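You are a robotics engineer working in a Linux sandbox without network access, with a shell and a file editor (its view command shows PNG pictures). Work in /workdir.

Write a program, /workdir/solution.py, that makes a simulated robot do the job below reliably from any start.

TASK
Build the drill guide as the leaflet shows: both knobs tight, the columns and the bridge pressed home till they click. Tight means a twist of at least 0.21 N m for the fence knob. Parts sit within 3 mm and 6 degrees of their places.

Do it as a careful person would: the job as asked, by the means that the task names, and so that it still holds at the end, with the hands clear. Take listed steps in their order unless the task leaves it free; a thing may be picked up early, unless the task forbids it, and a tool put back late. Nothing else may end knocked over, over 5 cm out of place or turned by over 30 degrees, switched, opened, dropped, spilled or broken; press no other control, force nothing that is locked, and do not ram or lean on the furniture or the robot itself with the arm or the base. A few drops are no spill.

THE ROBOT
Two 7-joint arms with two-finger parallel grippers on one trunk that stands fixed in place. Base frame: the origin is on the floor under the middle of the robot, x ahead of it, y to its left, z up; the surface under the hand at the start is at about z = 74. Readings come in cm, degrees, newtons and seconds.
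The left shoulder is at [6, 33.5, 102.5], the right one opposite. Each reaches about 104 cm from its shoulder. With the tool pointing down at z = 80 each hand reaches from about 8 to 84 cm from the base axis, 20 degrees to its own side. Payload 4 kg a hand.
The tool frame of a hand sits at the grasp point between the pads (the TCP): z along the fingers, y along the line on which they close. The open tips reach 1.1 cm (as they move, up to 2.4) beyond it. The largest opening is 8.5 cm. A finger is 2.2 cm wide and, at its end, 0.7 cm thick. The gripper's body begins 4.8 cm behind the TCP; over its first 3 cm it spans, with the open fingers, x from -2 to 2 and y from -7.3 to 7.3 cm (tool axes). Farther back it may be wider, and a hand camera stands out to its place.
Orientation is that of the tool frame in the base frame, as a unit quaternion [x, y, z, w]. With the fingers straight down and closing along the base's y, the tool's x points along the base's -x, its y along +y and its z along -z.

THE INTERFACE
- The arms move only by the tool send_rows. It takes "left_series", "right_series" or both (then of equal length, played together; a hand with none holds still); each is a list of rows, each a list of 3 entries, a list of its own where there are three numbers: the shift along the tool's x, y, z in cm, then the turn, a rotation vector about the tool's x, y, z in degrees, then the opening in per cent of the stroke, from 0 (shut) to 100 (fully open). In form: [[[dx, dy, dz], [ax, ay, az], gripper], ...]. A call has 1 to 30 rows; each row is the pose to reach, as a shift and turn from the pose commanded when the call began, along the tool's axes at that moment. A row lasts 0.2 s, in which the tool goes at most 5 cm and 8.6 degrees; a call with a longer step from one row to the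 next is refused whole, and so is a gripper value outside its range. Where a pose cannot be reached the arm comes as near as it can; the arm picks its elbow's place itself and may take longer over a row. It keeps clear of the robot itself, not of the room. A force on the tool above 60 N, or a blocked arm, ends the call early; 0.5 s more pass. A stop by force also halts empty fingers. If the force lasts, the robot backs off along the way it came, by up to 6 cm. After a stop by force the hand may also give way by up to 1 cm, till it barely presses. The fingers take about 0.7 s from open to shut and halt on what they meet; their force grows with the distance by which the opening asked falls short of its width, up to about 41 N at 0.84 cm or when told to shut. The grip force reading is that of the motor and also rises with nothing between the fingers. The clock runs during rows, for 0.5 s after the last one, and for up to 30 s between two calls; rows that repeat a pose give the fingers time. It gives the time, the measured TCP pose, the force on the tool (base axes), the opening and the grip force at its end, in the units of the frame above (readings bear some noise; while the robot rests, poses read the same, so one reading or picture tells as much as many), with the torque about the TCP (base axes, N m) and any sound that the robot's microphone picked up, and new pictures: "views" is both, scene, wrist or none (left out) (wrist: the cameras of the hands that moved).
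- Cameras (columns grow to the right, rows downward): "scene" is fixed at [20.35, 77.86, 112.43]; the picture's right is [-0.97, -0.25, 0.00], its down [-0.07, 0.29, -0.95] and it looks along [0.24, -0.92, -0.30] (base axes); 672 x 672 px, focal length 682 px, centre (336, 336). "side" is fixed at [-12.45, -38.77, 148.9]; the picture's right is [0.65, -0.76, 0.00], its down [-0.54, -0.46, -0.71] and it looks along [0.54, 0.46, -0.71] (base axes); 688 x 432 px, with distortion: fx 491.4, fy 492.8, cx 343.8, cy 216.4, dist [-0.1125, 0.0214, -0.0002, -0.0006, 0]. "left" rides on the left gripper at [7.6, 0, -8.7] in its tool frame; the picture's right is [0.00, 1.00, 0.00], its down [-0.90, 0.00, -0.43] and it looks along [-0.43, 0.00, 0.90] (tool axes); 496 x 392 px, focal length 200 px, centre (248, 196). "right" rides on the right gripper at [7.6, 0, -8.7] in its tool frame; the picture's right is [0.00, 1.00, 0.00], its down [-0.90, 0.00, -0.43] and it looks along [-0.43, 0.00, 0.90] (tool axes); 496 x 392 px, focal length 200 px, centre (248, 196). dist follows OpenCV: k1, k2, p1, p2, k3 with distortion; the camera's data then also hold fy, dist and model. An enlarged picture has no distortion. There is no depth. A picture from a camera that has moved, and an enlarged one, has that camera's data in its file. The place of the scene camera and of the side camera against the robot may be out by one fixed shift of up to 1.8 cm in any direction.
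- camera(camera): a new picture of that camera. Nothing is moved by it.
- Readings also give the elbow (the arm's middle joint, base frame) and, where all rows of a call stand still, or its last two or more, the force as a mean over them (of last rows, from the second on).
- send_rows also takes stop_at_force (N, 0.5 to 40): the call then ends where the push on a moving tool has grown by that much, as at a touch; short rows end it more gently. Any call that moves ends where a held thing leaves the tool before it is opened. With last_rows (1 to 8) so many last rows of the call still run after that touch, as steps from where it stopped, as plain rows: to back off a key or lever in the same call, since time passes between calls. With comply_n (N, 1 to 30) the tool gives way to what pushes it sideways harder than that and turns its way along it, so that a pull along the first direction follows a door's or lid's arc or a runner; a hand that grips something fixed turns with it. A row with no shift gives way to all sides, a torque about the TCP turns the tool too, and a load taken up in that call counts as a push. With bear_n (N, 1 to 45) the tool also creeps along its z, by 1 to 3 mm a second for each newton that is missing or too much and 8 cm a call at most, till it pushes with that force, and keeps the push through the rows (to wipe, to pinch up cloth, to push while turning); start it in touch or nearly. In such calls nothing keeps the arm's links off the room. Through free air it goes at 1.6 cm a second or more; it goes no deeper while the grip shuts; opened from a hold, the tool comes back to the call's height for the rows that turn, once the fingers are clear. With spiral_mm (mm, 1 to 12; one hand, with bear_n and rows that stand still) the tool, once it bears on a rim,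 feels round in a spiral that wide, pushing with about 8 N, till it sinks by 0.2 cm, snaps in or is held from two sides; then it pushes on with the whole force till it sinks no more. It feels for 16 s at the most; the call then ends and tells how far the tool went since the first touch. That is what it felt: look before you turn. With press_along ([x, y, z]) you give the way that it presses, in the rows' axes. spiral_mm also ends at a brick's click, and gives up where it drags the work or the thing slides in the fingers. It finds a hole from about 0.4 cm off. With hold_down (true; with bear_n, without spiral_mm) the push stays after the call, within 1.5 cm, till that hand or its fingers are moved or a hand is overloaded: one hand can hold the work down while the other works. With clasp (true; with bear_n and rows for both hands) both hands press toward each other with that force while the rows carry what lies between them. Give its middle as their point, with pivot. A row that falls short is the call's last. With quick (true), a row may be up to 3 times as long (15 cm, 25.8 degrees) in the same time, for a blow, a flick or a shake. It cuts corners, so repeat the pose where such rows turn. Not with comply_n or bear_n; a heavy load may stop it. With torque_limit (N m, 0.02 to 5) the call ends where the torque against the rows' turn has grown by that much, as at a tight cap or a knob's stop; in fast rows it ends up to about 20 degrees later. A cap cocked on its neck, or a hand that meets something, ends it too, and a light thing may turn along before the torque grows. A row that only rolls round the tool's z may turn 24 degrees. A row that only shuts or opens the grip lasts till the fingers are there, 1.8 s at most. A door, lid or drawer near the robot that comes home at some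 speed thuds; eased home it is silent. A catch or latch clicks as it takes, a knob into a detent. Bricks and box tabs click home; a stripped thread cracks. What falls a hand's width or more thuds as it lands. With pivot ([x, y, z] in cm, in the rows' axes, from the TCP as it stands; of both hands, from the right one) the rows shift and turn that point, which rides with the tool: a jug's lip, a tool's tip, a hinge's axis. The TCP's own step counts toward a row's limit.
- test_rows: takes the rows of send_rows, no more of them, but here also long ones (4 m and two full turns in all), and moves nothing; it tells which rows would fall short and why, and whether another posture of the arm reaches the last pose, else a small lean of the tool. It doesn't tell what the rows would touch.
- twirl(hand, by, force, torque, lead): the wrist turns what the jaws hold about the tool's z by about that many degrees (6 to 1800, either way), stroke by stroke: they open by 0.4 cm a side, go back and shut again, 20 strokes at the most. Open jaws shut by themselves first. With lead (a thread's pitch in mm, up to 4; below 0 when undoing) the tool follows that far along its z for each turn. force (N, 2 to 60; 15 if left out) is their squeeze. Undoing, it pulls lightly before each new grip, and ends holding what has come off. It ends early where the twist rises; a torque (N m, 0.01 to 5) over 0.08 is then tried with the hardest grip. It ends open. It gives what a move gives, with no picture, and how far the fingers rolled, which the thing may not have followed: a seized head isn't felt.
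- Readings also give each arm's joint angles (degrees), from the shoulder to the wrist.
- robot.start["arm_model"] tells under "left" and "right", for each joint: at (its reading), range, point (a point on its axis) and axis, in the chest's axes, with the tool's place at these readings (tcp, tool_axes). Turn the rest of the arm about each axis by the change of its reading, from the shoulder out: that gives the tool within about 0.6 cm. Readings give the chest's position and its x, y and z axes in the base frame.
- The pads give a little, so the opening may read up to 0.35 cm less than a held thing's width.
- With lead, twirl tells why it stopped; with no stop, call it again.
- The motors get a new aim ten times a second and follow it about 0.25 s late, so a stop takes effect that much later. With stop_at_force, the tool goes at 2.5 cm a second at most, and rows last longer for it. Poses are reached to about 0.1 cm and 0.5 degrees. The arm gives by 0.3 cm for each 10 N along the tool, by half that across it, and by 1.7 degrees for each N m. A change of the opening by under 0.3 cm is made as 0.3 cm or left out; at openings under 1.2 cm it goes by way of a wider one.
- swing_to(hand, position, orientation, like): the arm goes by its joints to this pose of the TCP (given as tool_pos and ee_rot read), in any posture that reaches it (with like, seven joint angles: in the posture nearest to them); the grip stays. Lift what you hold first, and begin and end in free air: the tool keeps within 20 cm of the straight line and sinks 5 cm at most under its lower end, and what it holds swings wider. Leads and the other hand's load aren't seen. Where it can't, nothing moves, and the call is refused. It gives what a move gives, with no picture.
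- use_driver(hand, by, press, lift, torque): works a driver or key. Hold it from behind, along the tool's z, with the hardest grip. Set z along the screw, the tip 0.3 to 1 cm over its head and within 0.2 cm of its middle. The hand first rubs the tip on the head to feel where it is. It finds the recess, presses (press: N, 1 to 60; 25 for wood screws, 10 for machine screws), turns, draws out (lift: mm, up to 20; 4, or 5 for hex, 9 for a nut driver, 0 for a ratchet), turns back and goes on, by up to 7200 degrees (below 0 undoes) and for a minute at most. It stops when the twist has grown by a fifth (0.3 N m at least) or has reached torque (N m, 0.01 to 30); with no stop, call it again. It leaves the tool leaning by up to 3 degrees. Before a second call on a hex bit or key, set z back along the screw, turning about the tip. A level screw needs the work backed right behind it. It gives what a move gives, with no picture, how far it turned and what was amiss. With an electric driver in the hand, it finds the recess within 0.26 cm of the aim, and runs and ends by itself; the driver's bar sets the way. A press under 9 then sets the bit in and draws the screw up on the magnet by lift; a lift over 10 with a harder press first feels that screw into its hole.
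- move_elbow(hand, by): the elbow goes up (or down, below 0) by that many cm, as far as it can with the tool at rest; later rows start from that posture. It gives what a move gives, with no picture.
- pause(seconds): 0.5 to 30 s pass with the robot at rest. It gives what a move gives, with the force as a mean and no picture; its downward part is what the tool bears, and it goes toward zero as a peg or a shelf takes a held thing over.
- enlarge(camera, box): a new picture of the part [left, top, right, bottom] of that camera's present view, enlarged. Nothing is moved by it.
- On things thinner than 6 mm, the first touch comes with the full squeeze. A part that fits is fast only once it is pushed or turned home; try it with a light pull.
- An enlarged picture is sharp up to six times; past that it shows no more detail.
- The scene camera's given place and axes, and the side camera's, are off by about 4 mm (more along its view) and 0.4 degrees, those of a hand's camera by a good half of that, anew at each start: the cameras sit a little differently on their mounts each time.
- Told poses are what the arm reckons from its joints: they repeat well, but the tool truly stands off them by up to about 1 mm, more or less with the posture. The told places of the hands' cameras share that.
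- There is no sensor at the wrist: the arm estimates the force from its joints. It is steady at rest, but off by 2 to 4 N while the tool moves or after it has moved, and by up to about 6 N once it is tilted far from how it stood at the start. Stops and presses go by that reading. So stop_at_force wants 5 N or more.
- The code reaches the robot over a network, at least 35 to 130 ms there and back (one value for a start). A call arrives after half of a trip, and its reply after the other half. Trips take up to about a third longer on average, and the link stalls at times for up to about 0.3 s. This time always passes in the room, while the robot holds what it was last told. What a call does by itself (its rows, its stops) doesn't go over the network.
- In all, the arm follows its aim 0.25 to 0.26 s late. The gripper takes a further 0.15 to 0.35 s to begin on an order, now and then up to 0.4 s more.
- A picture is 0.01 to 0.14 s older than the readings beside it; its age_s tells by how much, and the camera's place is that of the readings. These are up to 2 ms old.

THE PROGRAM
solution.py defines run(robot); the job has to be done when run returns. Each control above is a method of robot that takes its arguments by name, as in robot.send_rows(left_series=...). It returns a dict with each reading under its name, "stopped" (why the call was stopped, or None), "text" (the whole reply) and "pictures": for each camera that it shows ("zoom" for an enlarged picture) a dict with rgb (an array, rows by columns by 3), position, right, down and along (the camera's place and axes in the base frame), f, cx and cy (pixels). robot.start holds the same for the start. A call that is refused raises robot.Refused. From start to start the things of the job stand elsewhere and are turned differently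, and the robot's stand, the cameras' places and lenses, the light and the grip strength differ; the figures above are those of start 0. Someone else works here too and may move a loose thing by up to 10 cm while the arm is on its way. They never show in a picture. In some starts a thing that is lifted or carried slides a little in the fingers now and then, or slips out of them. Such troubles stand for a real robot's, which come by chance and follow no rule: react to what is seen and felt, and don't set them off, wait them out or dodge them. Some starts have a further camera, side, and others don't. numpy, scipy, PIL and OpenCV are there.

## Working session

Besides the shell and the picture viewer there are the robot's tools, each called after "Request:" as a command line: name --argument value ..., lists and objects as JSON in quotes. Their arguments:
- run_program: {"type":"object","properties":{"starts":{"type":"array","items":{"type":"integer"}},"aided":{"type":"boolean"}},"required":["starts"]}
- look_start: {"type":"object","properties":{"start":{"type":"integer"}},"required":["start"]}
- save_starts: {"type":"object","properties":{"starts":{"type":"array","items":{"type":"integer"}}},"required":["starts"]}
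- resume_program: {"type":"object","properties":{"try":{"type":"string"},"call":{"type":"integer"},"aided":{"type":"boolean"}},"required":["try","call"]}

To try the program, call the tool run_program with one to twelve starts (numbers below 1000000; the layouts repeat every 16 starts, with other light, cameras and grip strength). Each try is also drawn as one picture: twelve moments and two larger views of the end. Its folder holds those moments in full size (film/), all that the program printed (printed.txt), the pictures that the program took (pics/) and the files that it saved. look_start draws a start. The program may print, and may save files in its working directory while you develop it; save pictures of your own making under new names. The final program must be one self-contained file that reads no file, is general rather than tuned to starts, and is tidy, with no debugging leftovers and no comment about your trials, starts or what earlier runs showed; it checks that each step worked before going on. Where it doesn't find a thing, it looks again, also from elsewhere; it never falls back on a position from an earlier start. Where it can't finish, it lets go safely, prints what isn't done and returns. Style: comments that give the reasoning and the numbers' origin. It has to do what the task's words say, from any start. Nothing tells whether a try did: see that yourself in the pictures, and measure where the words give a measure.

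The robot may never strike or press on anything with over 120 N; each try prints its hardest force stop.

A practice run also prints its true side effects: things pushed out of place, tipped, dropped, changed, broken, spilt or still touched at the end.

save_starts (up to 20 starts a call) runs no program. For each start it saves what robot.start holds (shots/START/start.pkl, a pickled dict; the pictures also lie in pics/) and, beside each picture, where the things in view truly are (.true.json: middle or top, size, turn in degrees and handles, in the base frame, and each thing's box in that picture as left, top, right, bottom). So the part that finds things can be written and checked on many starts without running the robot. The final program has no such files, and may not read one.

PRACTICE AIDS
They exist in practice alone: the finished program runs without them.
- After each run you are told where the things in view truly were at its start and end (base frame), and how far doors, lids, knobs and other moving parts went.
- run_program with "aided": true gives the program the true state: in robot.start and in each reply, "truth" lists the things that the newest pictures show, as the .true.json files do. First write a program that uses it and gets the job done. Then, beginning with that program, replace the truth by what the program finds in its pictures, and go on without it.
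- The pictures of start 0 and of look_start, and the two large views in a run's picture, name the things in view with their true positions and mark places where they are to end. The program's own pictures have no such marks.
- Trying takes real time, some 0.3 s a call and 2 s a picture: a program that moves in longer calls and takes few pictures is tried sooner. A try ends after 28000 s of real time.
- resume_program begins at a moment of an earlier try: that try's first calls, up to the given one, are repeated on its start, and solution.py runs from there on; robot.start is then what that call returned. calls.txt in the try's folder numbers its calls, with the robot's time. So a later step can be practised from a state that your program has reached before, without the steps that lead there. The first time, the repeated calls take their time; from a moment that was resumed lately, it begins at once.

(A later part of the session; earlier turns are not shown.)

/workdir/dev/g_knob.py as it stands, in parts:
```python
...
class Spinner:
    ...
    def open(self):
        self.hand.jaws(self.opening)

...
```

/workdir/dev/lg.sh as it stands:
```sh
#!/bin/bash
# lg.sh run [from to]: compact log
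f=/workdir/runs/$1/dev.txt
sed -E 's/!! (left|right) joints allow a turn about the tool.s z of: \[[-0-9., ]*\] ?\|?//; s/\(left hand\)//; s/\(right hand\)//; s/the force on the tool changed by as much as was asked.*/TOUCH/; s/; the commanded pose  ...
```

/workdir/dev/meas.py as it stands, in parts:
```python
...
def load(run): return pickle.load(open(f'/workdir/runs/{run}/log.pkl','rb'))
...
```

```bash
cd /workdir; dev/lg.sh 021_start41 | grep -n -m1 REFUSED; dev/lg.sh 021_start41 | awk '/>> tighten/{c++} c==1' | cut -c1-220 | head -70
```

```text
169: 144 306.0 REFUSED send_rows row 1 steps farther than a row can; nothing moved
 134 283.5 >> tighten knob
 135 283.5 . l 21 [-16.36 45. 28.75] F [0.7, -0.2, 0.9] Mz 0.0 w 3.74 0.0 [-2, 1, 15, 106, 0, 72, 87] 
 136 288.9 . r 17 [-4.13 -3.51 8.62] F [-2.2, 0.9, -2.9] Mz -0.07 w 3.64 0.0 [8, 45, -39, 91, 33, 55, 125] 
 137 293.1 . r 8 {'saf': 6.0} [-4.1 -3.6 5.63] F [0.9, 1.0, -1.8] Mz 0.03 w 3.64 0.2 [9, 47, -37, 92, 35, 51, 124] 
 138 295.6 . r 1 [-4.1 -3.6 5.64] F [0.9, 1.0, -1.7] Mz 0.03 w 3.64 0.0 [9, 47, -37, 92, 35, 51, 124] 
 139 296.5 . r 1 [-4.1 -3.56 5.66] F [0.2, 2.2, -1.8] Mz 0.02 w 2.88 39.0 [9, 47, -37, 92, 35, 51, 124] 
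 140 297.8 . r 1 [-4.1 -3.56 5.66] F [0.2, 2.6, -1.6] Mz 0.02 w 2.88 38.5 [9, 47, -37, 92, 35, 51, 124] 
 141 298.8 . r 2 [-4.1 -3.56 5.65] F [-1.7, 0.6, 5.9] Mz 0.05 w 2.88 38.8 [9, 47, -37, 92, 35, 51, 124] 
 142 299.9 . r 12 {'torque_limit': 0.28} [-4.12 -3.47 5.58] F [-5.1, 1.7, 6.8] Mz -0.07 w 2.88 39.1 [65, 53, 58, 95, -51, 61, -65] 
 143 304.2 . r 1 [-4.12 -3.48 5.58] F [-2.5, 1.7, -0.6] Mz -0.06 w 3.64 0.1 [65, 53, 58, 95, -51, 61, -65] 
 144 306.0 REFUSED send_rows row 1 steps farther than a row can; nothing moved
 145 306.0 . r 1 [-4.12 -3.47 5.58] F [-2.5, 1.7, -0.5] Mz -0.06 w 3.64 0.1 [65, 53, 58, 95, -51, 61, -65] 
 146 307.2 . r 2 [-4.08 -3.55 8.22] F [-0.4, 1.7, -1.5] Mz -0.11 w 3.64 0.1 [65, 51, 59, 94, -48, 64, -67] 
 146 308.4 TROUBLE tighten the robot refused a move (row 1 steps farther than a row can; nothing moved)
 146 308.4 >> recover
 147 308.4 . r 7 [-5.85 -2.11 13.66] F [-1.2, 3.4, -2.9] Mz -0.08 w 3.64 0.0 [50, 44, 46, 85, -45, 79, -33] 
 148 310.7 . r 0 {'hand': 'right', 'by': 25} [-5.86 -2.11 13.61] F [-0.8, 0.9, -1.3] Mz -0.08 w 3.64 0.0 [39, 39, 26, 85, -33, 71, -43] !! right hand out of reach, approached as far as the arm can: row 1
 149 312.5 . r 2 [-5.84 -2.11 13.6 ] F [-0.9, 0.9, -1.3] Mz -0.08 w 3.64 0.0 [39, 39, 26, 85, -33, 71, -43] 
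 150 313.6 fit measure_guide 1 shift [ 0.12 0.06 -0. ] turn [-0. -0. 0.99] support 0.69 base [ 0.18 0.04 -0. ] 1.0
 150 313.6 scored sits 1 0.67 shift [-0.07 -0.01 -0.16] turn 0.6 ERR [-0.04 0.14 -0.09] tilt 1/0
 150 313.6 sits knob True 
```

```bash
cd /workdir; for s in 0 33 34 37 38 40 43 44; do echo == $s $(ls -la --time-style=full-iso runs/021_start$s/dev.txt | cut -c24-70); tail -1 runs/021_start$s/dev.txt | cut -c1-150; cat runs/021_start$s/printed.txt | tail -2 | cut -c1-200; done; dmesg 2>/dev/null | tail -5; cat /sys/fs/cgroup/memory.max /sys/fs/cgroup/memory.events 2>/dev/null; free -m; df -h /workdir | tail -1; du -sh runs
```

```text
== 0 t 3467 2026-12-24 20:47:05.571636857 +0000 runs
  40   61.8 calibrate [42.59 -3.   75.13] -0.02 0.57 
== 33 t 3492 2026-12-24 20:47:11.579637110 +0000 runs
  40   62.8 calibrate [47.51  2.06 75.14] 0.34 0.52 
== 34 t 3488 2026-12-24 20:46:14.739634712 +0000 runs
  40   59.1 calibrate [42.52 -2.95 75.23] 0.09 0.55 
== 37 t 3080 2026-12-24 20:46:28.363635287 +0000 runs
  38   57.7 calibrate [47.5  -2.92 75.2 ] 0.13 0.43 
== 38 t 3237 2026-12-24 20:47:07.223636926 +0000 runs
  39   59.7 calibrate [42.55  1.96 75.2 ] 0.08 0.49 
== 40 t 4196 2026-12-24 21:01:32.359673416 +0000 runs
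  38   54.0 >> do fence
== 43 t 3532 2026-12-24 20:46:15.019634724 +0000 runs
  40   60.2 calibrate [ 52.48 -13.06  75.22] 0.04 0.53 
== 44 t 3070 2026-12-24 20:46:59.199636588 +0000 runs
  38   55.9 calibrate [52.47 -3.05 75.24] 0.08 0.57 
               total        used        free      shared  buff/cache   available
Mem:            3984         351        3603          13         251        3633
Swap:              0           0           0
/dev/vda        252G  2.9G   79G   4% /
1.5G	runs
```

```bash
cd /workdir; dev/lg.sh 021_start36 | cut -c1-230 | tail -n +38 | grep -v "^ *[0-9]* [0-9.]* fit" | head -90
```

```text
 knob [-18.93 -16.19 1.23] tilt 0 yaw -3 score 0.57 
 knob [ 4.81 -24.95 1.23] tilt 18 yaw 97 score 0.42 
 spring seat [-5.47 28.32 0.41] tilt 0 yaw 5 score 0.42 (114s)
 40 58.6 >> do fence
 41 58.6 . l 13 [-17.85 0.42 13.9 ] F [0.3, 0.5, -1.5] Mz -0.06 w 0.0 26.8 [-111, -15, -150, 127, -4, 22, 162] 
 43 61.7 . l 22 [-19.13 1.26 13.94] F [1.0, 2.3, -1.4] Mz 0.11 w 0.0 26.6 [-104, -45, -117, 95, -32, 81, 35] 
 44 67.7 . l 0 {'hand': 'left', 'by': 25} [-19.16 1.29 13.92] F [-0.2, 1.6, -0.8] Mz 0.11 w 0.0 26.2 [-135, -31, -170, 97, -3, 69, 5] !! left hand out of reach, approached as far as the arm can: row 1
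 45 70.5 . l 2 [-19.17 1.28 13.91] F [-0.2, 1.6, -0.8] Mz 0.1 w 0.0 26.4 [-135, -31, -170, 97, -3, 69, 5] 
 46 71.7 inspect fence [-18.51 0.8 1.11] tilt 19 yaw -178 score 0.63 ERR [ 0.02 -0.04 0.1 ] tilt 19/18 from [-18.52 0.75 1.16] 0.43 
 46 71.7 plan_for left True cost 1.5 gap 0.80 drop 0.0 lean 20 8 held [-0.08 0.05 2.2 ] goal [-4.8 -0.01 0.2 ] 0 
 47 71.7 . l 11 [-20.12 -0.02 5.93] F [-0.3, -0.2, -0.2] Mz -0.08 w 5.15 0.1 [-98, -33, -147, 124, 6, 22, 27] 
 48 80.8 scored take 1 0.78 shift [ 0.02 0.02 -0.06] turn 0.6 ERR [ 0.03 -0.01 0.04] tilt 18/18
 49 80.8 . l 2 [-20.12 -0.02 5.95] F [-0.2, -0.2, -0.2] Mz -0.07 w 5.15 0.1 [-98, -33, -147, 124, 6, 22, 27] 
 50 82.3 . l 8 {'saf': 6.0} [-19.12 0.39 3.14] F [0.3, 0.9, -0.2] Mz 0.07 w 5.15 0.1 [-101, -38, -149, 124, 5, 16, 28] 
 51 84.7 . l 1 [-19.14 0.41 3.13] F [0.4, 0.9, -0.3] Mz 0.03 w 3.59 32.9 [-101, -38, -149, 124, 5, 16, 28] 
 52 86.5 . l 2 [-19.19 0.37 5.15] F [0.2, 0.1, -4.0] Mz -0.25 w 3.59 32.5 [-100, -35, -148, 124, 6, 20, 28] 
 53 87.7 . l 27 [-4.83 0.32 7.79] F [0.3, 0.6, -2.9] Mz 0.02 w 3.59 32.6 [-123, -47, -126, 98, -53, 60, -72] 
 54 94.0 . l 0 {'hand': 'left', 'by': 25} [-4.81 0.31 7.79] F [-0.4, 0.2, -2.1] Mz -0.1 w 3.59 32.8 [-151, -36, -174, 99, -16, 42, -101] !! left hand out of reach, approached as far as the arm can: row 1
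 55 96.7 . l 2 [-4.82 0.31 7.77] F [-0.4, 0.3, -2.2] Mz -0.1 w 3.59 33.1 [-151, -36, -174, 99, -16, 42, -101] 
 57 97.8 play_of [0. 0. 0.] 
 58 97.8 . l 2 [-4.78 0.41 7.02] F [1.3, -0.5, -1.3] Mz -0.05 w 3.59 32.6 [-151, -37, -173, 99, -16, 41, -101] 
 59 99.6 . l 7 {'saf': 6.0} [-4.76 0.38 6.05] F [0.3, 0.7, -2.3] Mz 0.0 w 3.59 32.3 [-143, -39, -162, 99, -27, 42, -92] 
 60 101.8 . l 6 {'saf': 6} [-4.73 0.38 3.98] F [1.1, 0.4, 0.5] Mz 0.05 w 3.59 32.7 [-137, -43, -152, 100, -38, 43, -82] 
 61 103.8 . l 1 [-4.75 0.4 3.86] F [1.3, 0.9, -0.7] Mz -0.01 w 4.45 0.0 [-137, -43, -152, 100, -38, 43, -82] 
 62 105.1 . l 2 [-4.79 0.77 6.89] F [0.9, 0.6, -0.8] Mz -0.07 w 4.45 0.0 [-136, -40, -149, 99, -36, 47, -84] 
 63 106.3 . l 7 [-5.6 -1.57 12.65] F [0.2, -0.8, -2.1] Mz -0.01 w 4.45 0.1 [-140, -39, -148, 91, -40, 66, -52] 
 64 108.7 scored sits 1 0.79 shift [-0.03 0.01 -0.1 ] turn 0.9 ERR [-0.04 -0.04 -0.02] tilt 1/0
 64 108.7 sits fence True 
 64 108.7 >> do bush
 65 108.7 . l 8 [-10.85 5.38 10.52] F [0.6, -0.1, -1.3] Mz 0.03 w 4.45 0.1 [-140, -39, -146, 96, -31, 69, -13] 
 67 111.6 . l 17 [-12.49 3.35 10.49] F [1.9, 0.7, -1.9] Mz 0.1 w 4.45 0.0 [-118, -36, -149, 100, -1, 54, 65] 
 68 116.2 inspect bush [-12.26 4.91 1.28] tilt 3 yaw 12 score 0.72 ERR [ 0.03 -0.06 0.15] tilt 3/3 from [-12.26 4.89 1.25] 0.61 
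 68 116.2 plan_for left True cost 0.4 gap 0.80 drop 0.0 lean 3 0 held [0. 0. 2.41] goal [1.49 0.03 0.1 ] 0 
 69 116.2 . l 20 [-12.02 4.87 6.66] F [0.1, -0.3, -0.7] Mz -0.01 w 4.17 0.0 [-116, -44, -123, 109, -46, 56, -26] 
 70 123.8 . l 0 {'hand': 'left', 'by': 25} [-12.01 4.92 6.65] F [-1.1, 0.0, -1.7] Mz -0.06 w 4.17 0.1 [-143, -33, -167, 110, -13, 40, -56] !! left hand out of reach, approached as far as the arm can: row 1
 71 126.3 . l 2 [-12.01 4.91 6.64] F [-1.0, 0.0, -1.6] Mz -0.05 w 4.17 0.0 [-143, -33, -166, 110, -13, 40, -56] 
 72 127.4 scored take 1 0.71 shift [-0.01 -0. -0.04] turn 0.3 ERR [ 0.02 -0.06 0.11] tilt 3/3
 73 127.4 . l 2 [-12.01 4.92 6.64] F [-1.0, 0.0, -1.7] Mz -0.06 w 4.17 0.1 [-143, -33, -166, 110, -13, 40, -56] 
 74 128.9 . l 8 {'saf': 6.0} [-12.17 4.89 3.63] F [-0.9, 0.7, -1.0] Mz 0.02 w 4.13 0.0 [-135, -38, -154, 111, -27, 39, -43] 
 75 131.2 . l 1 [-12.15 4.89 3.67] F [-0.9, 0.9, -1.0] Mz 0.01 w 2.69 32.7 [-135, -38, -154, 111, -27, 39, -43] 
 76 134.9 . l 2 [-12.2 4.95 5.66] F [-1.3, 0.2, -1.1] Mz -0.03 w 2.69 32.6 [-133, -36, -152, 110, -26, 42, -44] 
 77 136.1 . l 25 [1.47 0.05 6.07] F [0.5, -0.3, -0.9] Mz 0.03 w 2.69 32.9 [-137, -48, -149, 82, -27, 56, 114] 
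 79 142.0 play_of [0. 0. 0.] 
 80 142.0 . l 2 [1.56 0.12 5.31] F [0.5, -0.6, 0.2] Mz 0.05 w 2.69 32.2 [-137, -49, -149, 82, -27, 55, 114] 
 81 144.2 . l 7 {'saf': 6.0} [1.6 0.11 4.34] F [0.8, 0.0, 0.9] Mz 0.07 w 2.69 32.4 [-137, -50, -149, 83, -28, 54, 114] 
 82 146.4 . l 2 {'saf': 6} [1.56 0.11 3.74] F [0.6, 0.7, 2.6] Mz 0.0 w 2.69 32.7 [-137, -50, -149, 83, -28, 53, 115] 
 83 147.5 . l 1 [1.55 0.12 3.63] F [1.1, 0.1, 1.0] Mz 0.07 w 3.47 0.2 [-137, -50, -149, 83, -28, 53, 115] 
 84 148.9 . l 2 [1.52 0.11 6.68] F [0.9, 0.2, -2.0] Mz -0.07 w 3.47 0.0 [-136, -48, -148, 82, -27, 57, 114] 
 85 150.1 . l 10 [ 3.73 0.06 10.64] F [1.4, 2.2, -1.4] Mz -0.19 w 3.47 0.1 [-135, -38, -156, 95, -10, 33, 160] 
 86 153.3 scored sits 1 0.72 shift [ 0.06 -0.02 -0.13] turn 1.1 ERR [ 0.05 -0.07 -0.05] tilt 1/0
 86 153.3 sits bush True 
 86 153.3 >> do knob
 87 153.3 . l 9 [-13.14 -12.77 10.54] F [0.8, 0.3, -0.4] Mz -0.04 w 3.47 0.1 [-128, -35, -175, 95, 1, 43, 174] !! left hand out of reach, approached as far as the arm can: row 7 (row 7: joint 3, 7 at its end (1 is at the shoulder)
 87 156.0 TROUBLE travel the left hand stopped on its way (out of reach)
 87 156.0 >> recover
 88 156.0 . l 4 [-14.21 -13.56 10.54] F [0.3, 1.3, -1.9] Mz -0.03 w 3.47 0.1 [-126, -35, -175, 95, 2, 44, 174] !! left hand out of reach, approached as far as the arm can: row 1 (row 1: joint 3, 7 at its end (1 is at the shoulder)
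 88 157.3 TROUBLE travel the left hand stopped on its way (out of reach)
 88 157.3 >> recover
 89 157.3 . l 3 [-15.05 -14.16 10.52] F [0.4, 0.8, -2.4] Mz 0.01 w 3.47 0.1 [-125, -35, -175, 94, 2, 44, 175] !! left hand out of reach, approached as far as the arm can: row 1 (row 1: joint 3, 7 at its end (1 is at the shoulder);
 89 158.4 TROUBLE travel the left hand stopped on its way (out of reach)
 89 158.4 >> recover
 90 158.4 . l 3 [-15.5 -14.43 10.51] F [-0.1, 1.7, -1.3] Mz -0.15 w 3.47 0.0 [-124, -35, -175, 95, 2, 44, 174] !! left hand out of reach, approached as far as the arm can: row 1 (row 1: joint 3, 7 at its end (1 is at the shoulder)
 90 159.6 TROUBLE travel the left hand stopped on its way (out of reach)
 90 159.6 >> recover
 91 159.6 . l 3 [-15.89 -14.8 10.54] F [0.2, 2.6, -1.2] Mz -0.12 w 3.47 0.1 [-124, -35, -175, 94, 2, 44, 175] !! left hand out of reach, approached as far as the arm can: row 1 (row 1: joint 3, 7 at its end (1 is at the shoulder);
 91 160.7 TROUBLE travel the left hand stopped on its way (out of reach)
 91 160.7 >> recover
 92 160.7 . l 3 [-16.25 -15.07 10.53] F [-0.1, 1.9, -1.0] Mz -0.06 w 3.47 0.0 [-123, -35, -175, 94, 3, 44, 175] !! left hand out of reach, approached as far as the arm can: row 1 (row 1: joint 3, 7 at its end (1 is at the shoulder
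 92 161.9 TROUBLE travel the left hand stopped on its way (out of reach)
 92 161.9 >> recover
 93 161.9 . l 3 [-16.55 -15.23 10.56] F [0.0, 1.0, -1.4] Mz -0.01 w 3.47 0.0 [-123, -35, -175, 94, 3, 44, 175] !! left hand out of reach, approached as far as the arm can: row 1 (row 1: joint 3, 7 at its end (1 is at the shoulder)
 93 163.1 TROUBLE travel the left hand stopped on its way (out of reach)
 93 163.1 >> recover
 94 163.1 . l 3 [-16.84 -15.44 10.57] F [1.4, 1.0, -0.6] Mz -0.05 w 3.47 0.0 [-122, -35, -175, 94, 3, 45, 174] !! left hand out of reach, approached as far as the arm can: row 1 (row 1: joint 3, 7 at its end (1 is at the shoulder)
 94 164.5 TROUBLE travel the left hand stopped on its way (out of reach)
 94 164.5 >> recover
 95 164.5 . l 3 [-17.1 -15.63 10.56] F [1.9, 1.8, -0.7] Mz -0.03 w 3.47 0.1 [-122, -35, -175, 94, 3, 45, 174] !! left hand out of reach, approached as far as the arm can: row 1 (row 1: joint 3, 7 at its end (1 is at the shoulder);
 95 165.8 TROUBLE travel the left hand stopped on its way (out of reach)
 95 165.8 >> recover
 96 165.8 . l 3 [-17.33 -15.86 10.56] F [1.8, 1.8, -1.2] Mz -0.14 w 3.47 0.0 [-121, -35, -175, 94, 3, 45, 174] !! left hand out of reach, approached as far as the arm can: row 1 (row 1: joint 3, 7 at its end (1 is at the shoulder)
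 96 167.0 TROUBLE travel the left hand stopped on its way (out of reach)
 96 167.0 >> recover
 96 167.0 TROUBLE do the knob is not in its place
 96 167.0 >> recover
 97 167.0 . l 23 [-16.66 35.1 28.75] F [0.2, 1.0, -2.4] Mz -0.12 w 3.47 0.0 [-143, -5, -118, 104, -5, 72, 96] 
 97 172.4 END real 1113 cpu 124
```

```bash
cd /workdir; dev/lg.sh 021_start36 0 41 | grep ' \. ' | sed -E 's/F \[[^]]*\] Mz [-0-9.]* //' | cut -c1-170; python - <<'E'
import pickle,numpy as np
np.set_printoptions(precision=2,suppress=True,linewidth=170)
s,L=pickle.load(open('/workdir/runs/021_start36/log.pkl','rb'))
for h in ('left','right'):
  m=s['arm_model'][h]
  for k in ('at','range','point','axis'): print(h,k,np.array(m[k]).tolist())
E
cat dev/kin.py
```

```text
 3 0.0 . l 16 [36.07, 42.02, 103.99] w 8.5 0.1 [-59, 4, -45, 104, 3, 72, 83] 
 4 5.2 . r 14 [40.5, -15.48, 100.75] w 8.5 0.0 [14, 5, -28, 113, 26, 52, 32] 
 8 8.6 . r 14 [55.86, -4.22, 98.63] w 8.5 0.0 [28, 49, -9, 43, 9, 98, -34] 
 12 12.1 . r 14 [49.45, -12.84, 103.12] w 8.5 0.2 [11, 17, 0, 93, -24, 61, -85] 
 16 15.7 . r 10 [48.45, 9.87, 89.24] w 8.5 0.1 [35, 48, -8, 62, -5, 70, -78] 
 18 18.5 . r 23 [52.9, 2.91, 89.7] w 8.5 0.1 [31, 44, -30, 79, 47, 64, 53] 
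 20 23.7 . r 18 [35.92, -42.0, 104.03] w 8.5 0.0 [-32, 2, -16, 105, 0, 72, 86] 
 21 28.0 . l 7 [40.47, 29.14, 100.78] w 8.5 0.0 [-54, -8, -60, 121, 0, 41, 83] 
 25 30.0 . l 14 [55.85, 17.82, 98.62] w 8.5 0.1 [-135, -51, -111, 61, -38, 98, 11] 
 26 34.1 . l 0 {'hand': 'left', 'by': 25} [55.8, 17.85, 98.62] w 8.5 0.0 [-153, -39, -159, 62, -6, 88, -9] !! left hand out of reach, approached as far as the arm can: ro
 27 36.5 . l 2 [55.81, 17.85, 98.6] w 8.5 0.1 [-153, -39, -159, 62, -6, 88, -9] 
 31 37.5 . l 14 [49.37, 26.46, 103.13] w 8.5 0.1 [-155, -22, -130, 93, -40, 80, -50] 
 35 41.1 . l 10 [48.5, 3.78, 89.27] w 8.5 0.1 [-135, -42, -145, 81, -34, 72, -42] 
 37 43.9 . l 23 [52.8, 10.68, 89.63] w 8.5 0.0 [-127, -32, -152, 99, 4, 37, 96] 
 39 49.2 . l 6 [56.66, 6.94, 80.42] w 0.0 26.7 [-140, -51, -151, 77, -26, 57, 123] 
 40 55.1 . l 21 {'saf': 6.0} [56.67, 6.95, 78.85] w 0.0 26.5 [-139, -53, -148, 77, -29, 57, 126] stopped in row 14 : TOUCH
 41 58.6 . l 13 [-17.85 0.42 13.9 ] w 0.0 26.8 [-111, -15, -150, 127, -4, 22, 162] 
left at [-40.74, 32.26, -67.08, 91.03, 30.3, 77.09, 149.82]
left range [[-175.0, 175.0], [-126.0, 126.0], [-175.0, 175.0], [2.0, 145.0], [-175.0, 175.0], [-117.0, 117.0], [-175.0, 175.0]]
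left point [[6.0, 33.0, -12.84], [5.65, 33.41, 0.0], [13.74, 41.22, 17.79], [22.04, 48.03, 35.9], [39.4, 37.33, 31.56], [48.32, 32.13, 29.2], [48.32, 32.12, 12.45]]
left axis [[0.0, 0.0, -1.0], [-0.6526, 0.7577, 0.0], [0.4044, 0.3483, 0.8457], [0.336, 0.8034, -0.4916], [0.8432, -0.4891, -0.2231], [0.5018, 0.865, 0.0003], [0.0004, 0.0001, -1.0]]
right at [-2.52, 18.77, -40.41, 80.9, 12.08, 84.74, 142.58]
right range [[-175.0, 175.0], [-126.0, 126.0], [-175.0, 175.0], [2.0, 145.0], [-175.0, 175.0], [-117.0, 117.0], [-175.0, 175.0]]
right point [[6.0, -33.0, -12.84], [5.98, -33.54, 0.0], [12.71, -34.47, 19.92], [19.1, -34.27, 39.97], [35.2, -21.14, 38.18], [43.56, -14.7, 37.21], [43.54, -14.7, 20.46]]
right axis [[0.0, 0.0, 1.0], [0.044, 0.999, 0.0], [-0.3214, 0.0142, -0.9468], [-0.5797, 0.7877, 0.2085], [-0.7902, -0.6059, 0.0922], [-0.6085, 0.7936, 0.0001], [0.0005, 0.0003, 1.0]]
import numpy as np
def unit(v): return v/np.maximum(np.linalg.norm(v,axis=-1,keepdims=True),1e-9)
def turn_about(a,b,axis): return np.degrees(np.arctan2((np.cross(a,b)*axis).sum(-1),(a*b).sum(-1)))
def joints_for(side,p,R,swivel,flip=1):
    S=np.array([6,33.5*side,102.5]); a,b=42.1,31.45
    z=R[...,2]; W=p-30.95*z; d=np.linalg.norm(W-S,axis=-1)[...,None]; e=(W-S)/d
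    up=unit([0,0,1.]-e*e[...,2:]); out=np.cross([0,0,1.],e); out=unit(out)*side
    al=(a*a-b*b+d*d)/(2*d); h=np.sqrt(np.maximum(a*a-al*al,1e-3))
    sw=np.radians(swivel)
    E=S+e*al+h*(up*np.cos(sw)+out*np.sin(sw))
    u=unit(E-S); f=unit(W-E); n=unit(np.cross(u,f)); m=unit(np.cross(f,z))*flip
    k=unit(np.cross([0,0,1.],u))
    j1=-np.degrees(np.arctan2(u[...,1],u[...,0]))*side
    j2=np.degrees(np.arccos(u[...,2]))
    j3=turn_about(k,n,u)*side
    j4=turn_about(u,f,n); j5=turn_about(n,m,f)*side; j6=turn_about(f,z,m); j7=turn_about(m,-R[...,1],z)*side
    return np.stack([j1,j2,j3,j4,j5,j6,j7],-1),E
if __name__=='__main__':
    from probe_lib import *
    for side,p,R,j in [(1,[48.61,24.35,103.81],tool(),[-4.1,19.7,-21.9,85.5,7.4,76.3,161.7]),(-1,[49.82,-21.92,102.13],tool(),[-22.5,33,-61.7,84,29.2,80.2,139.8]),
      (-1,[56.28,-15.04,104.24],tool(180),[17,31,-3,63,1,84,-20]),(1,[33.23,-3.08,95.14],tool(180,-30),[84,19,16,111,33,43,-92]),(-1,[65.99,-11.91,103.04],tool(0,55),[25.2,23.6,-8.1,106.9,93.5,28.2,68.8])]:
        best=min(((np.abs(joints_for(side,np.array(p),R,sw)[0][:2]-j[:2]).sum(),sw) for sw in range(-60,60)))
        print(best[1],np.round(joints_for(side,np.array(p),R,best[1])[0]),j)
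```

```bash
cd /workdir; for s in 41 39 35; do echo == $s; dev/lg.sh 021_start$s | grep -E "twists|steadying|>> do|doesn't|heard" | sed -E 's/twists //; s/\. [lr] .*heard/heard/' | cut -c1-150 | awk 'NR<=46'; done
```

```text
== 41
 38 54.2 >> do fence
 58 90.7 >> do bush
 96 198.9 >> do knob
 256 510.4 steadying_pose [5.82 7.37 4.08] (array([-8.49, 8.49, 0. ]), np.float64(-160.00000000000003)) 
 263 525.0 TW -0.04 [-0.03 0. -0.06 -0.07] rel -99.0 [53.7, -2.8] -86.0 
 272 534.1 TW -0.08 [-0.11 -0.18 -0.06 -0.02 -0.08 -0.07 -0.03 -0.08] rel -159.0 [53.7, -2.8] -86.0 
 277 540.2 TW -0.08 [-0.14 -0.08 -0.05 -0.04] rel -159.0 [53.7, -2.8] -86.0 
 286 549.9 TW 0.03 [-0.12 -0.09 -0.05 0.01 0.11 0.02 0.06 0.31] rel 156.0 [53.7, -2.8] -87.0 
 291 555.4 TW -0.01 [ 0.04 -0.09 0.07 -0.06] rel 156.0 [53.7, -2.8] -87.0 
 300 565.8 TW 0.25 [ 0.32 0.11 0.17 -0.1 0.35 0.48 0.56 0.09] rel 136.0 [53.7, -2.8] -88.0 
 305 572.1 TW -0.04 [-0.15 0.04 0. -0.07] rel 136.0 [53.7, -2.8] -88.0 
 314 581.4 TW 0.29 [-0.01 0.59 0.42 0.24 0.16 0.08 0.47 0.39] rel 134.0 [53.6, -2.7] -89.0 
 323 595.1 >> do knob
 463 872.9 steadying_pose [-0.31 -7.83 4.07] (array([12., 0., 0.]), np.float64(-140.0)) 
 470 886.9 TW -0.07 [ 0.06 -0.02 -0.13 -0.17] rel 84.0 [53.6, -2.7] -89.0 
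 480 897.0 TW -0.03 [-0.06 -0.13 0.02 -0.11 0.04 -0.09 0.05 0.05] rel 24.0 [53.7, -2.7] -89.0 
 485 902.6 TW 0.09 [0.09 0.02 0.1 0.14] rel 24.0 [53.7, -2.7] -89.0 
 494 912.2 TW 0.12 [-0.12 0.05 -0.1 0.02 0.11 0.3 0.26 0.43] rel -27.0 [53.7, -2.7] -89.0 
 499 917.4 TW 0.00 [-0.03 0.06 -0.05 0.04] rel -28.0 [53.7, -2.7] -89.0 
 508 928.3 TW 0.17 [ 0.11 0.24 0.06 0.27 0.34 0.32 -0.03 0.05] rel -32.0 [53.7, -2.7] -89.0 
 513 934.3 TW -0.03 [ 0.02 -0.01 -0.03 -0.08] rel -32.0 [53.7, -2.7] -89.0 
 522 944.8 TW 0.18 [ 0.32 0.09 -0.04 0.37 0.17 0.29 0.16 0.07] rel -33.0 [53.7, -2.7] -89.0 
 527 950.7 TW -0.05 [-0.1 0.02 -0.05 -0.07] rel -33.0 [53.7, -2.7] -89.0 
 536 960.5 TW 0.14 [ 0.4 0.18 -0.1 0.32 0.3 -0.01 0.11 -0.05] rel -34.0 [53.7, -2.6] -89.0 
 541 966.0 TW -0.05 [-0.14 -0.08 -0.05 0.07] rel -34.0 [53.7, -2.6] -89.0 
 550 975.7 TW 0.17 [ 0.23 0.07 -0.06 0.38 0.34 0.22 0.12 0.06] rel -35.0 [53.7, -2.6] -89.0 
 555 981.1 TW -0.03 [-0.1 -0.11 0.1 -0.01] rel -35.0 [53.7, -2.6] -89.0 
 564 991.4 TW 0.12 [ 0.22 0.07 0.07 0.07 0.21 0.28 -0.04 0.11] rel -36.0 [53.7, -2.6] -89.0 
 569 996.9 TW -0.07 [ 0.04 -0.13 -0.15 -0.03] rel -36.0 [53.7, -2.6] -89.0 
 578 1006.8 TW 0.18 [ 0.41 0.31 0.02 0.24 0.28 0.17 0.1 -0.08] rel -37.0 [53.7, -2.6] -89.0 
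 583 1012.2 TW 0.00 [ 0. 0.02 -0.03 0.02] rel -37.0 [53.7, -2.6] -89.0 
 592 1022.5 TW 0.19 [0.19 0.42 0.06 0.17 0.27 0.28 0.01 0.13] rel -38.0 [53.7, -2.6] -89.0 
 597 1027.9 TW 0.06 [0.03 0.07 0.06 0.08] rel -38.0 [53.7, -2.6] -89.0 
 606 1037.8 TW 0.27 [0.33 0.35 0.3 0.08 0.31 0.4 0.18 0.17] rel -39.0 [53.7, -2.6] -89.0 
 611 1043.6 TW 0.03 [ 0. 0.02 -0.01 0.1 ] rel -39.0 [53.7, -2.6] -89.0 
 620 1053.2 TW 0.18 [ 0.26 0.25 0.09 -0.06 0.46 0.21 0.07 0.14] rel -40.0 [53.7, -2.6] -89.0 
 625 1058.5 TW 0.04 [ 0.01 0.05 -0.01 0.1 ] rel -39.0 [53.7, -2.6] -89.0 
 634 1070.1 TW 0.18 [ 0.37 0.12 0.08 -0.02 0.44 0.16 0.09 0.18] rel -41.0 [53.8, -2.6] -89.0 
 639 1076.1 TW -0.06 [-0.14 -0.01 0.03 -0.11] rel -41.0 [53.8, -2.6] -89.0 
 648 1086.8 TW 0.28 [0.37 0.19 0.28 0.03 0.41 0.34 0.27 0.32] rel -42.0 [53.8, -2.6] -89.0 
 658 1104.1 >> do column
 675 1132.1 heard: snap
 681 1142.3 >> do column
 698 1175.2 heard: snap
 704 1185.8 >> do spring seat
 724 1223.8 >> do spring seat
== 39
 40 60.5 >> do fence
 60 102.8 >> do bush
 120 256.1 >> do knob
 261 555.0 steadying_pose [5.3 6.87 4.08] (array([-8.49, 8.49, 0. ]), np.float64(-160.00000000000003)) 
 268 569.6 TW 0.05 [ 0.09 0.07 0.05 -0.01] rel -96.0 [47.7, -8.0] -89.0 
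 277 579.0 TW 0.06 [-0.1 0.09 0.08 0.05 0. 0.14 0.24 0. ] rel -157.0 [47.7, -8.0] -89.0 
 282 584.5 TW 0.04 [0. 0.1 0.03 0.05] rel -157.0 [47.7, -8.0] -89.0 
 291 594.1 TW 0.19 [0.1 0.17 0.06 0.14 0.15 0.42 0.17 0.28] rel 157.0 [47.7, -8.0] -89.0 
 296 599.2 TW 0.01 [-0.01 0.02 -0.01 0.06] rel 157.0 [47.7, -8.1] -89.0 
 305 609.8 TW 0.32 [0.36 0.25 0.26 0.02 0.47 0.39 0.42 0.35] rel 134.0 [47.7, -8.0] -90.0 
 310 616.6 TW 0.01 [-0.04 -0.09 0.17 0.01] rel 134.0 [47.7, -8.0] -90.0 
 319 625.9 TW 0.31 [0.18 0.58 0.45 0.29 0.2 0.04 0.37 0.38] rel 132.0 [47.7, -8.0] -91.0 
 327 639.2 >> do knob
 469 925.9 steadying_pose [ 5.08 -7.37 4.03] (array([12., 0., 0.]), np.float64(160.0)) 
 476 940.8 TW -0.16 [-0.11 -0.14 -0.21 -0.18] rel 89.0 [48.0, -8.2] -92.0 
 485 950.5 TW -0.15 [-0.18 -0.08 -0.23 -0.16 -0.12 -0.13 -0.12 -0.2 ] rel 29.0 [48.0, -8.2] -92.0 
 490 956.5 TW -0.22 [-0.24 -0.18 -0.19 -0.26] rel 29.0 [48.0, -8.2] -92.0 
 499 965.8 TW 0.03 [-0.05 -0.14 -0.01 -0.15 -0.04 0.18 0.21 0.21] rel -29.0 [48.1, -8.2] -92.0 
 504 971.8 TW -0.16 [-0.21 -0.13 -0.19 -0.12] rel -29.0 [48.1, -8.2] -92.0 
 513 982.7 TW 0.09 [-0.11 0. 0.22 0.36 0.25 -0.05 0.13 -0.1 ] rel -40.0 [48.3, -8.1] -93.0 
 518 989.3 TW -0.17 [-0.27 -0.24 -0.1 -0.08] rel -40.0 [48.3, -8.1] -93.0 
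 527 998.9 TW 0.08 [ 0.15 0.1 -0.13 0.21 0.21 0.04 0.1 -0.04] rel -41.0 [48.3, -8.1] -93.0 
 532 1004.8 TW -0.18 [-0.11 -0.17 -0.23 -0.21] rel -41.0 [48.3, -8.1] -93.0 
 541 1014.4 TW 0.09 [ 0.21 -0.04 -0.04 0.22 0.18 0.2 0.09 -0.07] rel -42.0 [48.3, -8.1] -93.0 
 551 1031.8 >> do column
 568 1065.9 heard: snap
 575 1082.2 >> do column
 593 1116.5 heard: snap
 599 1127.2 >> do spring seat
 620 1172.3 >> do spring seat
 643 1243.8 >> do spring
 664 1290.0 >> do spring
 685 1331.9 >> do carriage
 706 1385.2 >> do stop ring
 733 1462.7 >> do depth stop
 759 1510.0 >> do bridge
 776 1541.9 heard: snap
== 35
 38 55.5 >> do fence
 58 91.1 >> do bush
 78 127.9 >> do knob
 193 343.7 steadying_pose [5.11 6.78 4.1 ] (array([-8.49, 8.49, 0. ]), np.float64(-160.00000000000003)) 
 200 358.2 TW 0.17 [0.11 0.29 0.15 0.12] rel -68.0 [48.4, -3.6] -82.0 
 209 367.4 TW 0.08 [ 0.05 0.17 0.06 -0.07 0.17 0. 0.16 0.07] rel -129.0 [48.4, -3.6] -82.0 
 214 372.5 TW 0.08 [0.14 0.04 0.05 0.07] rel -129.0 [48.4, -3.6] -82.0 
 223 381.8 TW 0.09 [0.06 0.12 0.15 0.03 0.12 0.03 0.14 0.07] rel 171.0 [48.4, -3.6] -82.0 
 228 387.1 TW 0.05 [0.11 0.03 0.01 0.03] rel 171.0 [48.4, -3.6] -82.0 
 237 396.6 TW 0.07 [0.02 0.02 0. 0.13 0.11 0.08 0.05 0.11] rel 111.0 [48.4, -3.6] -82.0 
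 242 402.0 TW 0.03 [-0.04 0.06 0.04 0.07] rel 111.0 [48.4, -3.6] -82.0 
 251 411.0 TW 0.09 [0.06 0.04 0.13 0.13 0.09 0.04 0. 0.25] rel 51.0 [48.4, -3.6] -82.0 
 256 416.1 TW 0.09 [0.1 0.11 0.01 0.12] rel 51.0 [48.4, -3.6] -82.0 
 265 425.3 TW 0.06 [ 0.13 0.07 0.01 0.06 -0.03 -0.04 0.06 0.2 ] rel -9.0 [48.5, -3.6] -82.0 
 270 430.3 TW 0.07 [0.07 0.04 0.09 0.08] rel -9.0 [48.5, -3.6] -82.0 
 279 439.2 TW 0.08 [ 0.04 0.17 0.05 0.13 -0.01 0.07 0.12 0.11] rel -68.0 [48.5, -3.6] -82.0 
 284 444.2 TW 0.05 [-0.05 0.21 0.02 0.03] rel -68.0 [48.5, -3.6] -82.0 
 293 453.7 TW 0.07 [ 0.06 -0.08 0. 0.17 0.06 0.1 0.07 0.2 ] rel -130.0 [48.5, -3.6] -82.0 
 298 459.0 TW 0.08 [ 0.11 -0.05 0.06 0.21] rel -130.0 [48.5, -3.6] -82.0 
 307 468.5 TW 0.08 [-0.02 0.16 0.08 0.11 0.12 -0.07 0.19 0.08] rel 170.0 [48.5, -3.6] -82.0 
 312 473.7 TW 0.09 [ 0.11 0.14 0.15 -0.03] rel 170.0 [48.5, -3.6] -82.0 
 321 483.4 TW 0.02 [ 0.06 -0.01 -0.02 0.04 0.15 -0.03 -0.07 0.03] rel 110.0 [48.5, -3.7] -82.0 
 326 488.9 TW -0.06 [-0.01 -0.13 -0.01 -0.07] rel 110.0 [48.5, -3.7] -82.0 
 335 497.8 TW 0.10 [0. 0.1 0. 0.14 0.02 0.16 0.21 0.13] rel 50.0 [48.5, -3.7] -82.0 
 340 503.2 TW 0.03 [ 0.09 0. 0.09 -0.04] rel 50.0 [48.5, -3.7] -82.0 
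 349 512.1 TW 0.04 [-0.04 0.04 0.16 0.11 0.01 -0.09 0. 0.13] rel -11.0 [48.5, -3.7] -82.0 
 354 517.7 TW 0.01 [ 0.09 -0.01 -0.08 0.04] rel -11.0 [48.5, -3.7] -82.0 
 363 527.2 TW 0.06 [ 0.04 0.2 0.09 0.04 -0.06 -0.05 0.18 0.06] rel -70.0 [48.5, -3.7] -82.0 
 368 532.9 TW 0.02 [ 0.04 0.03 0.01 -0.01] rel -71.0 [48.5, -3.7] -82.0 
 377 541.8 TW 0.01 [-0.02 -0.09 -0.05 0.11 0.1 0.13 -0.12 0.03] rel -131.0 [48.5, -3.7] -82.0 
 382 547.0 TW 0.03 [-0.01 0.07 0.13 -0.08] rel -131.0 [48.5, -3.7] -82.0 
 391 556.1 TW 0.13 [-0.04 0.08 0.2 0. 0. 0.08 0.3 0.4 ] rel 170.0 [48.5, -3.7] -82.0 
 396 561.5 TW 0.08 [ 0.21 0.15 -0.2 0.18] rel 169.0 [48.5, -3.7] -82.0 
 405 571.2 TW 0.21 [-0.03 0.13 0.4 0.45 0.15 0.25 0.04 0.29] rel 158.0 [48.4, -3.6] -83.0 
 410 576.3 TW 0.04 [-0.07 0.08 0.08 0.05] rel 158.0 [48.4, -3.6] -83.0 
 419 586.0 TW 0.24 [0.17 0.19 0.31 0.31 0.35 0.18 0.14 0.25] rel 157.0 [48.4, -3.6] -83.0 
 424 592.2 TW 0.06 [-0.07 0.13 0.02 0.14] rel 157.0 [48.4, -3.6] -83.0 
 433 601.4 TW 0.27 [0.19 0.09 0.2 0.41 0.5 0.32 0.31 0.14] rel 156.0 [48.4, -3.6] -83.0 
 438 606.7 TW 0.02 [-0.01 -0.01 0. 0.1 ] rel 156.0 [48.4, -3.6] -83.0 
 447 617.6 TW 0.18 [ 0.2 -0.02 0. 0.39 0.36 0.53 -0.07 0.02] rel 156.0 [48.4, -3.6] -84.0 
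 452 623.4 TW 0.08 [ 0.09 0.21 0.14 -0.12] rel 156.0 [48.4, -3.6] -84.0 
 461 634.3 TW 0.22 [-0.03 0.1 0.19 0.4 0.48 0.41 0.21 -0.03] rel 155.0 [48.3, -3.5] -84.0 
 466 641.0 TW 0.03 [ 0.08 -0.04 0.07 0. ] rel 155.0 [48.3, -3.5] -84.0 
 475 650.5 TW 0.27 [0.33 0.11 0.1 0.41 0.42 0.32 0.28 0.15] rel 154.0 [48.3, -3.5] -84.0 
 481 661.0 TROUBLE tighten the knob doesn't come tight
 487 678.6 steadying_pose [5.26 6.63 4.09] (array([-8.49, 8.49, 0. ]), np.float64(-160.00000000000003)) 
```

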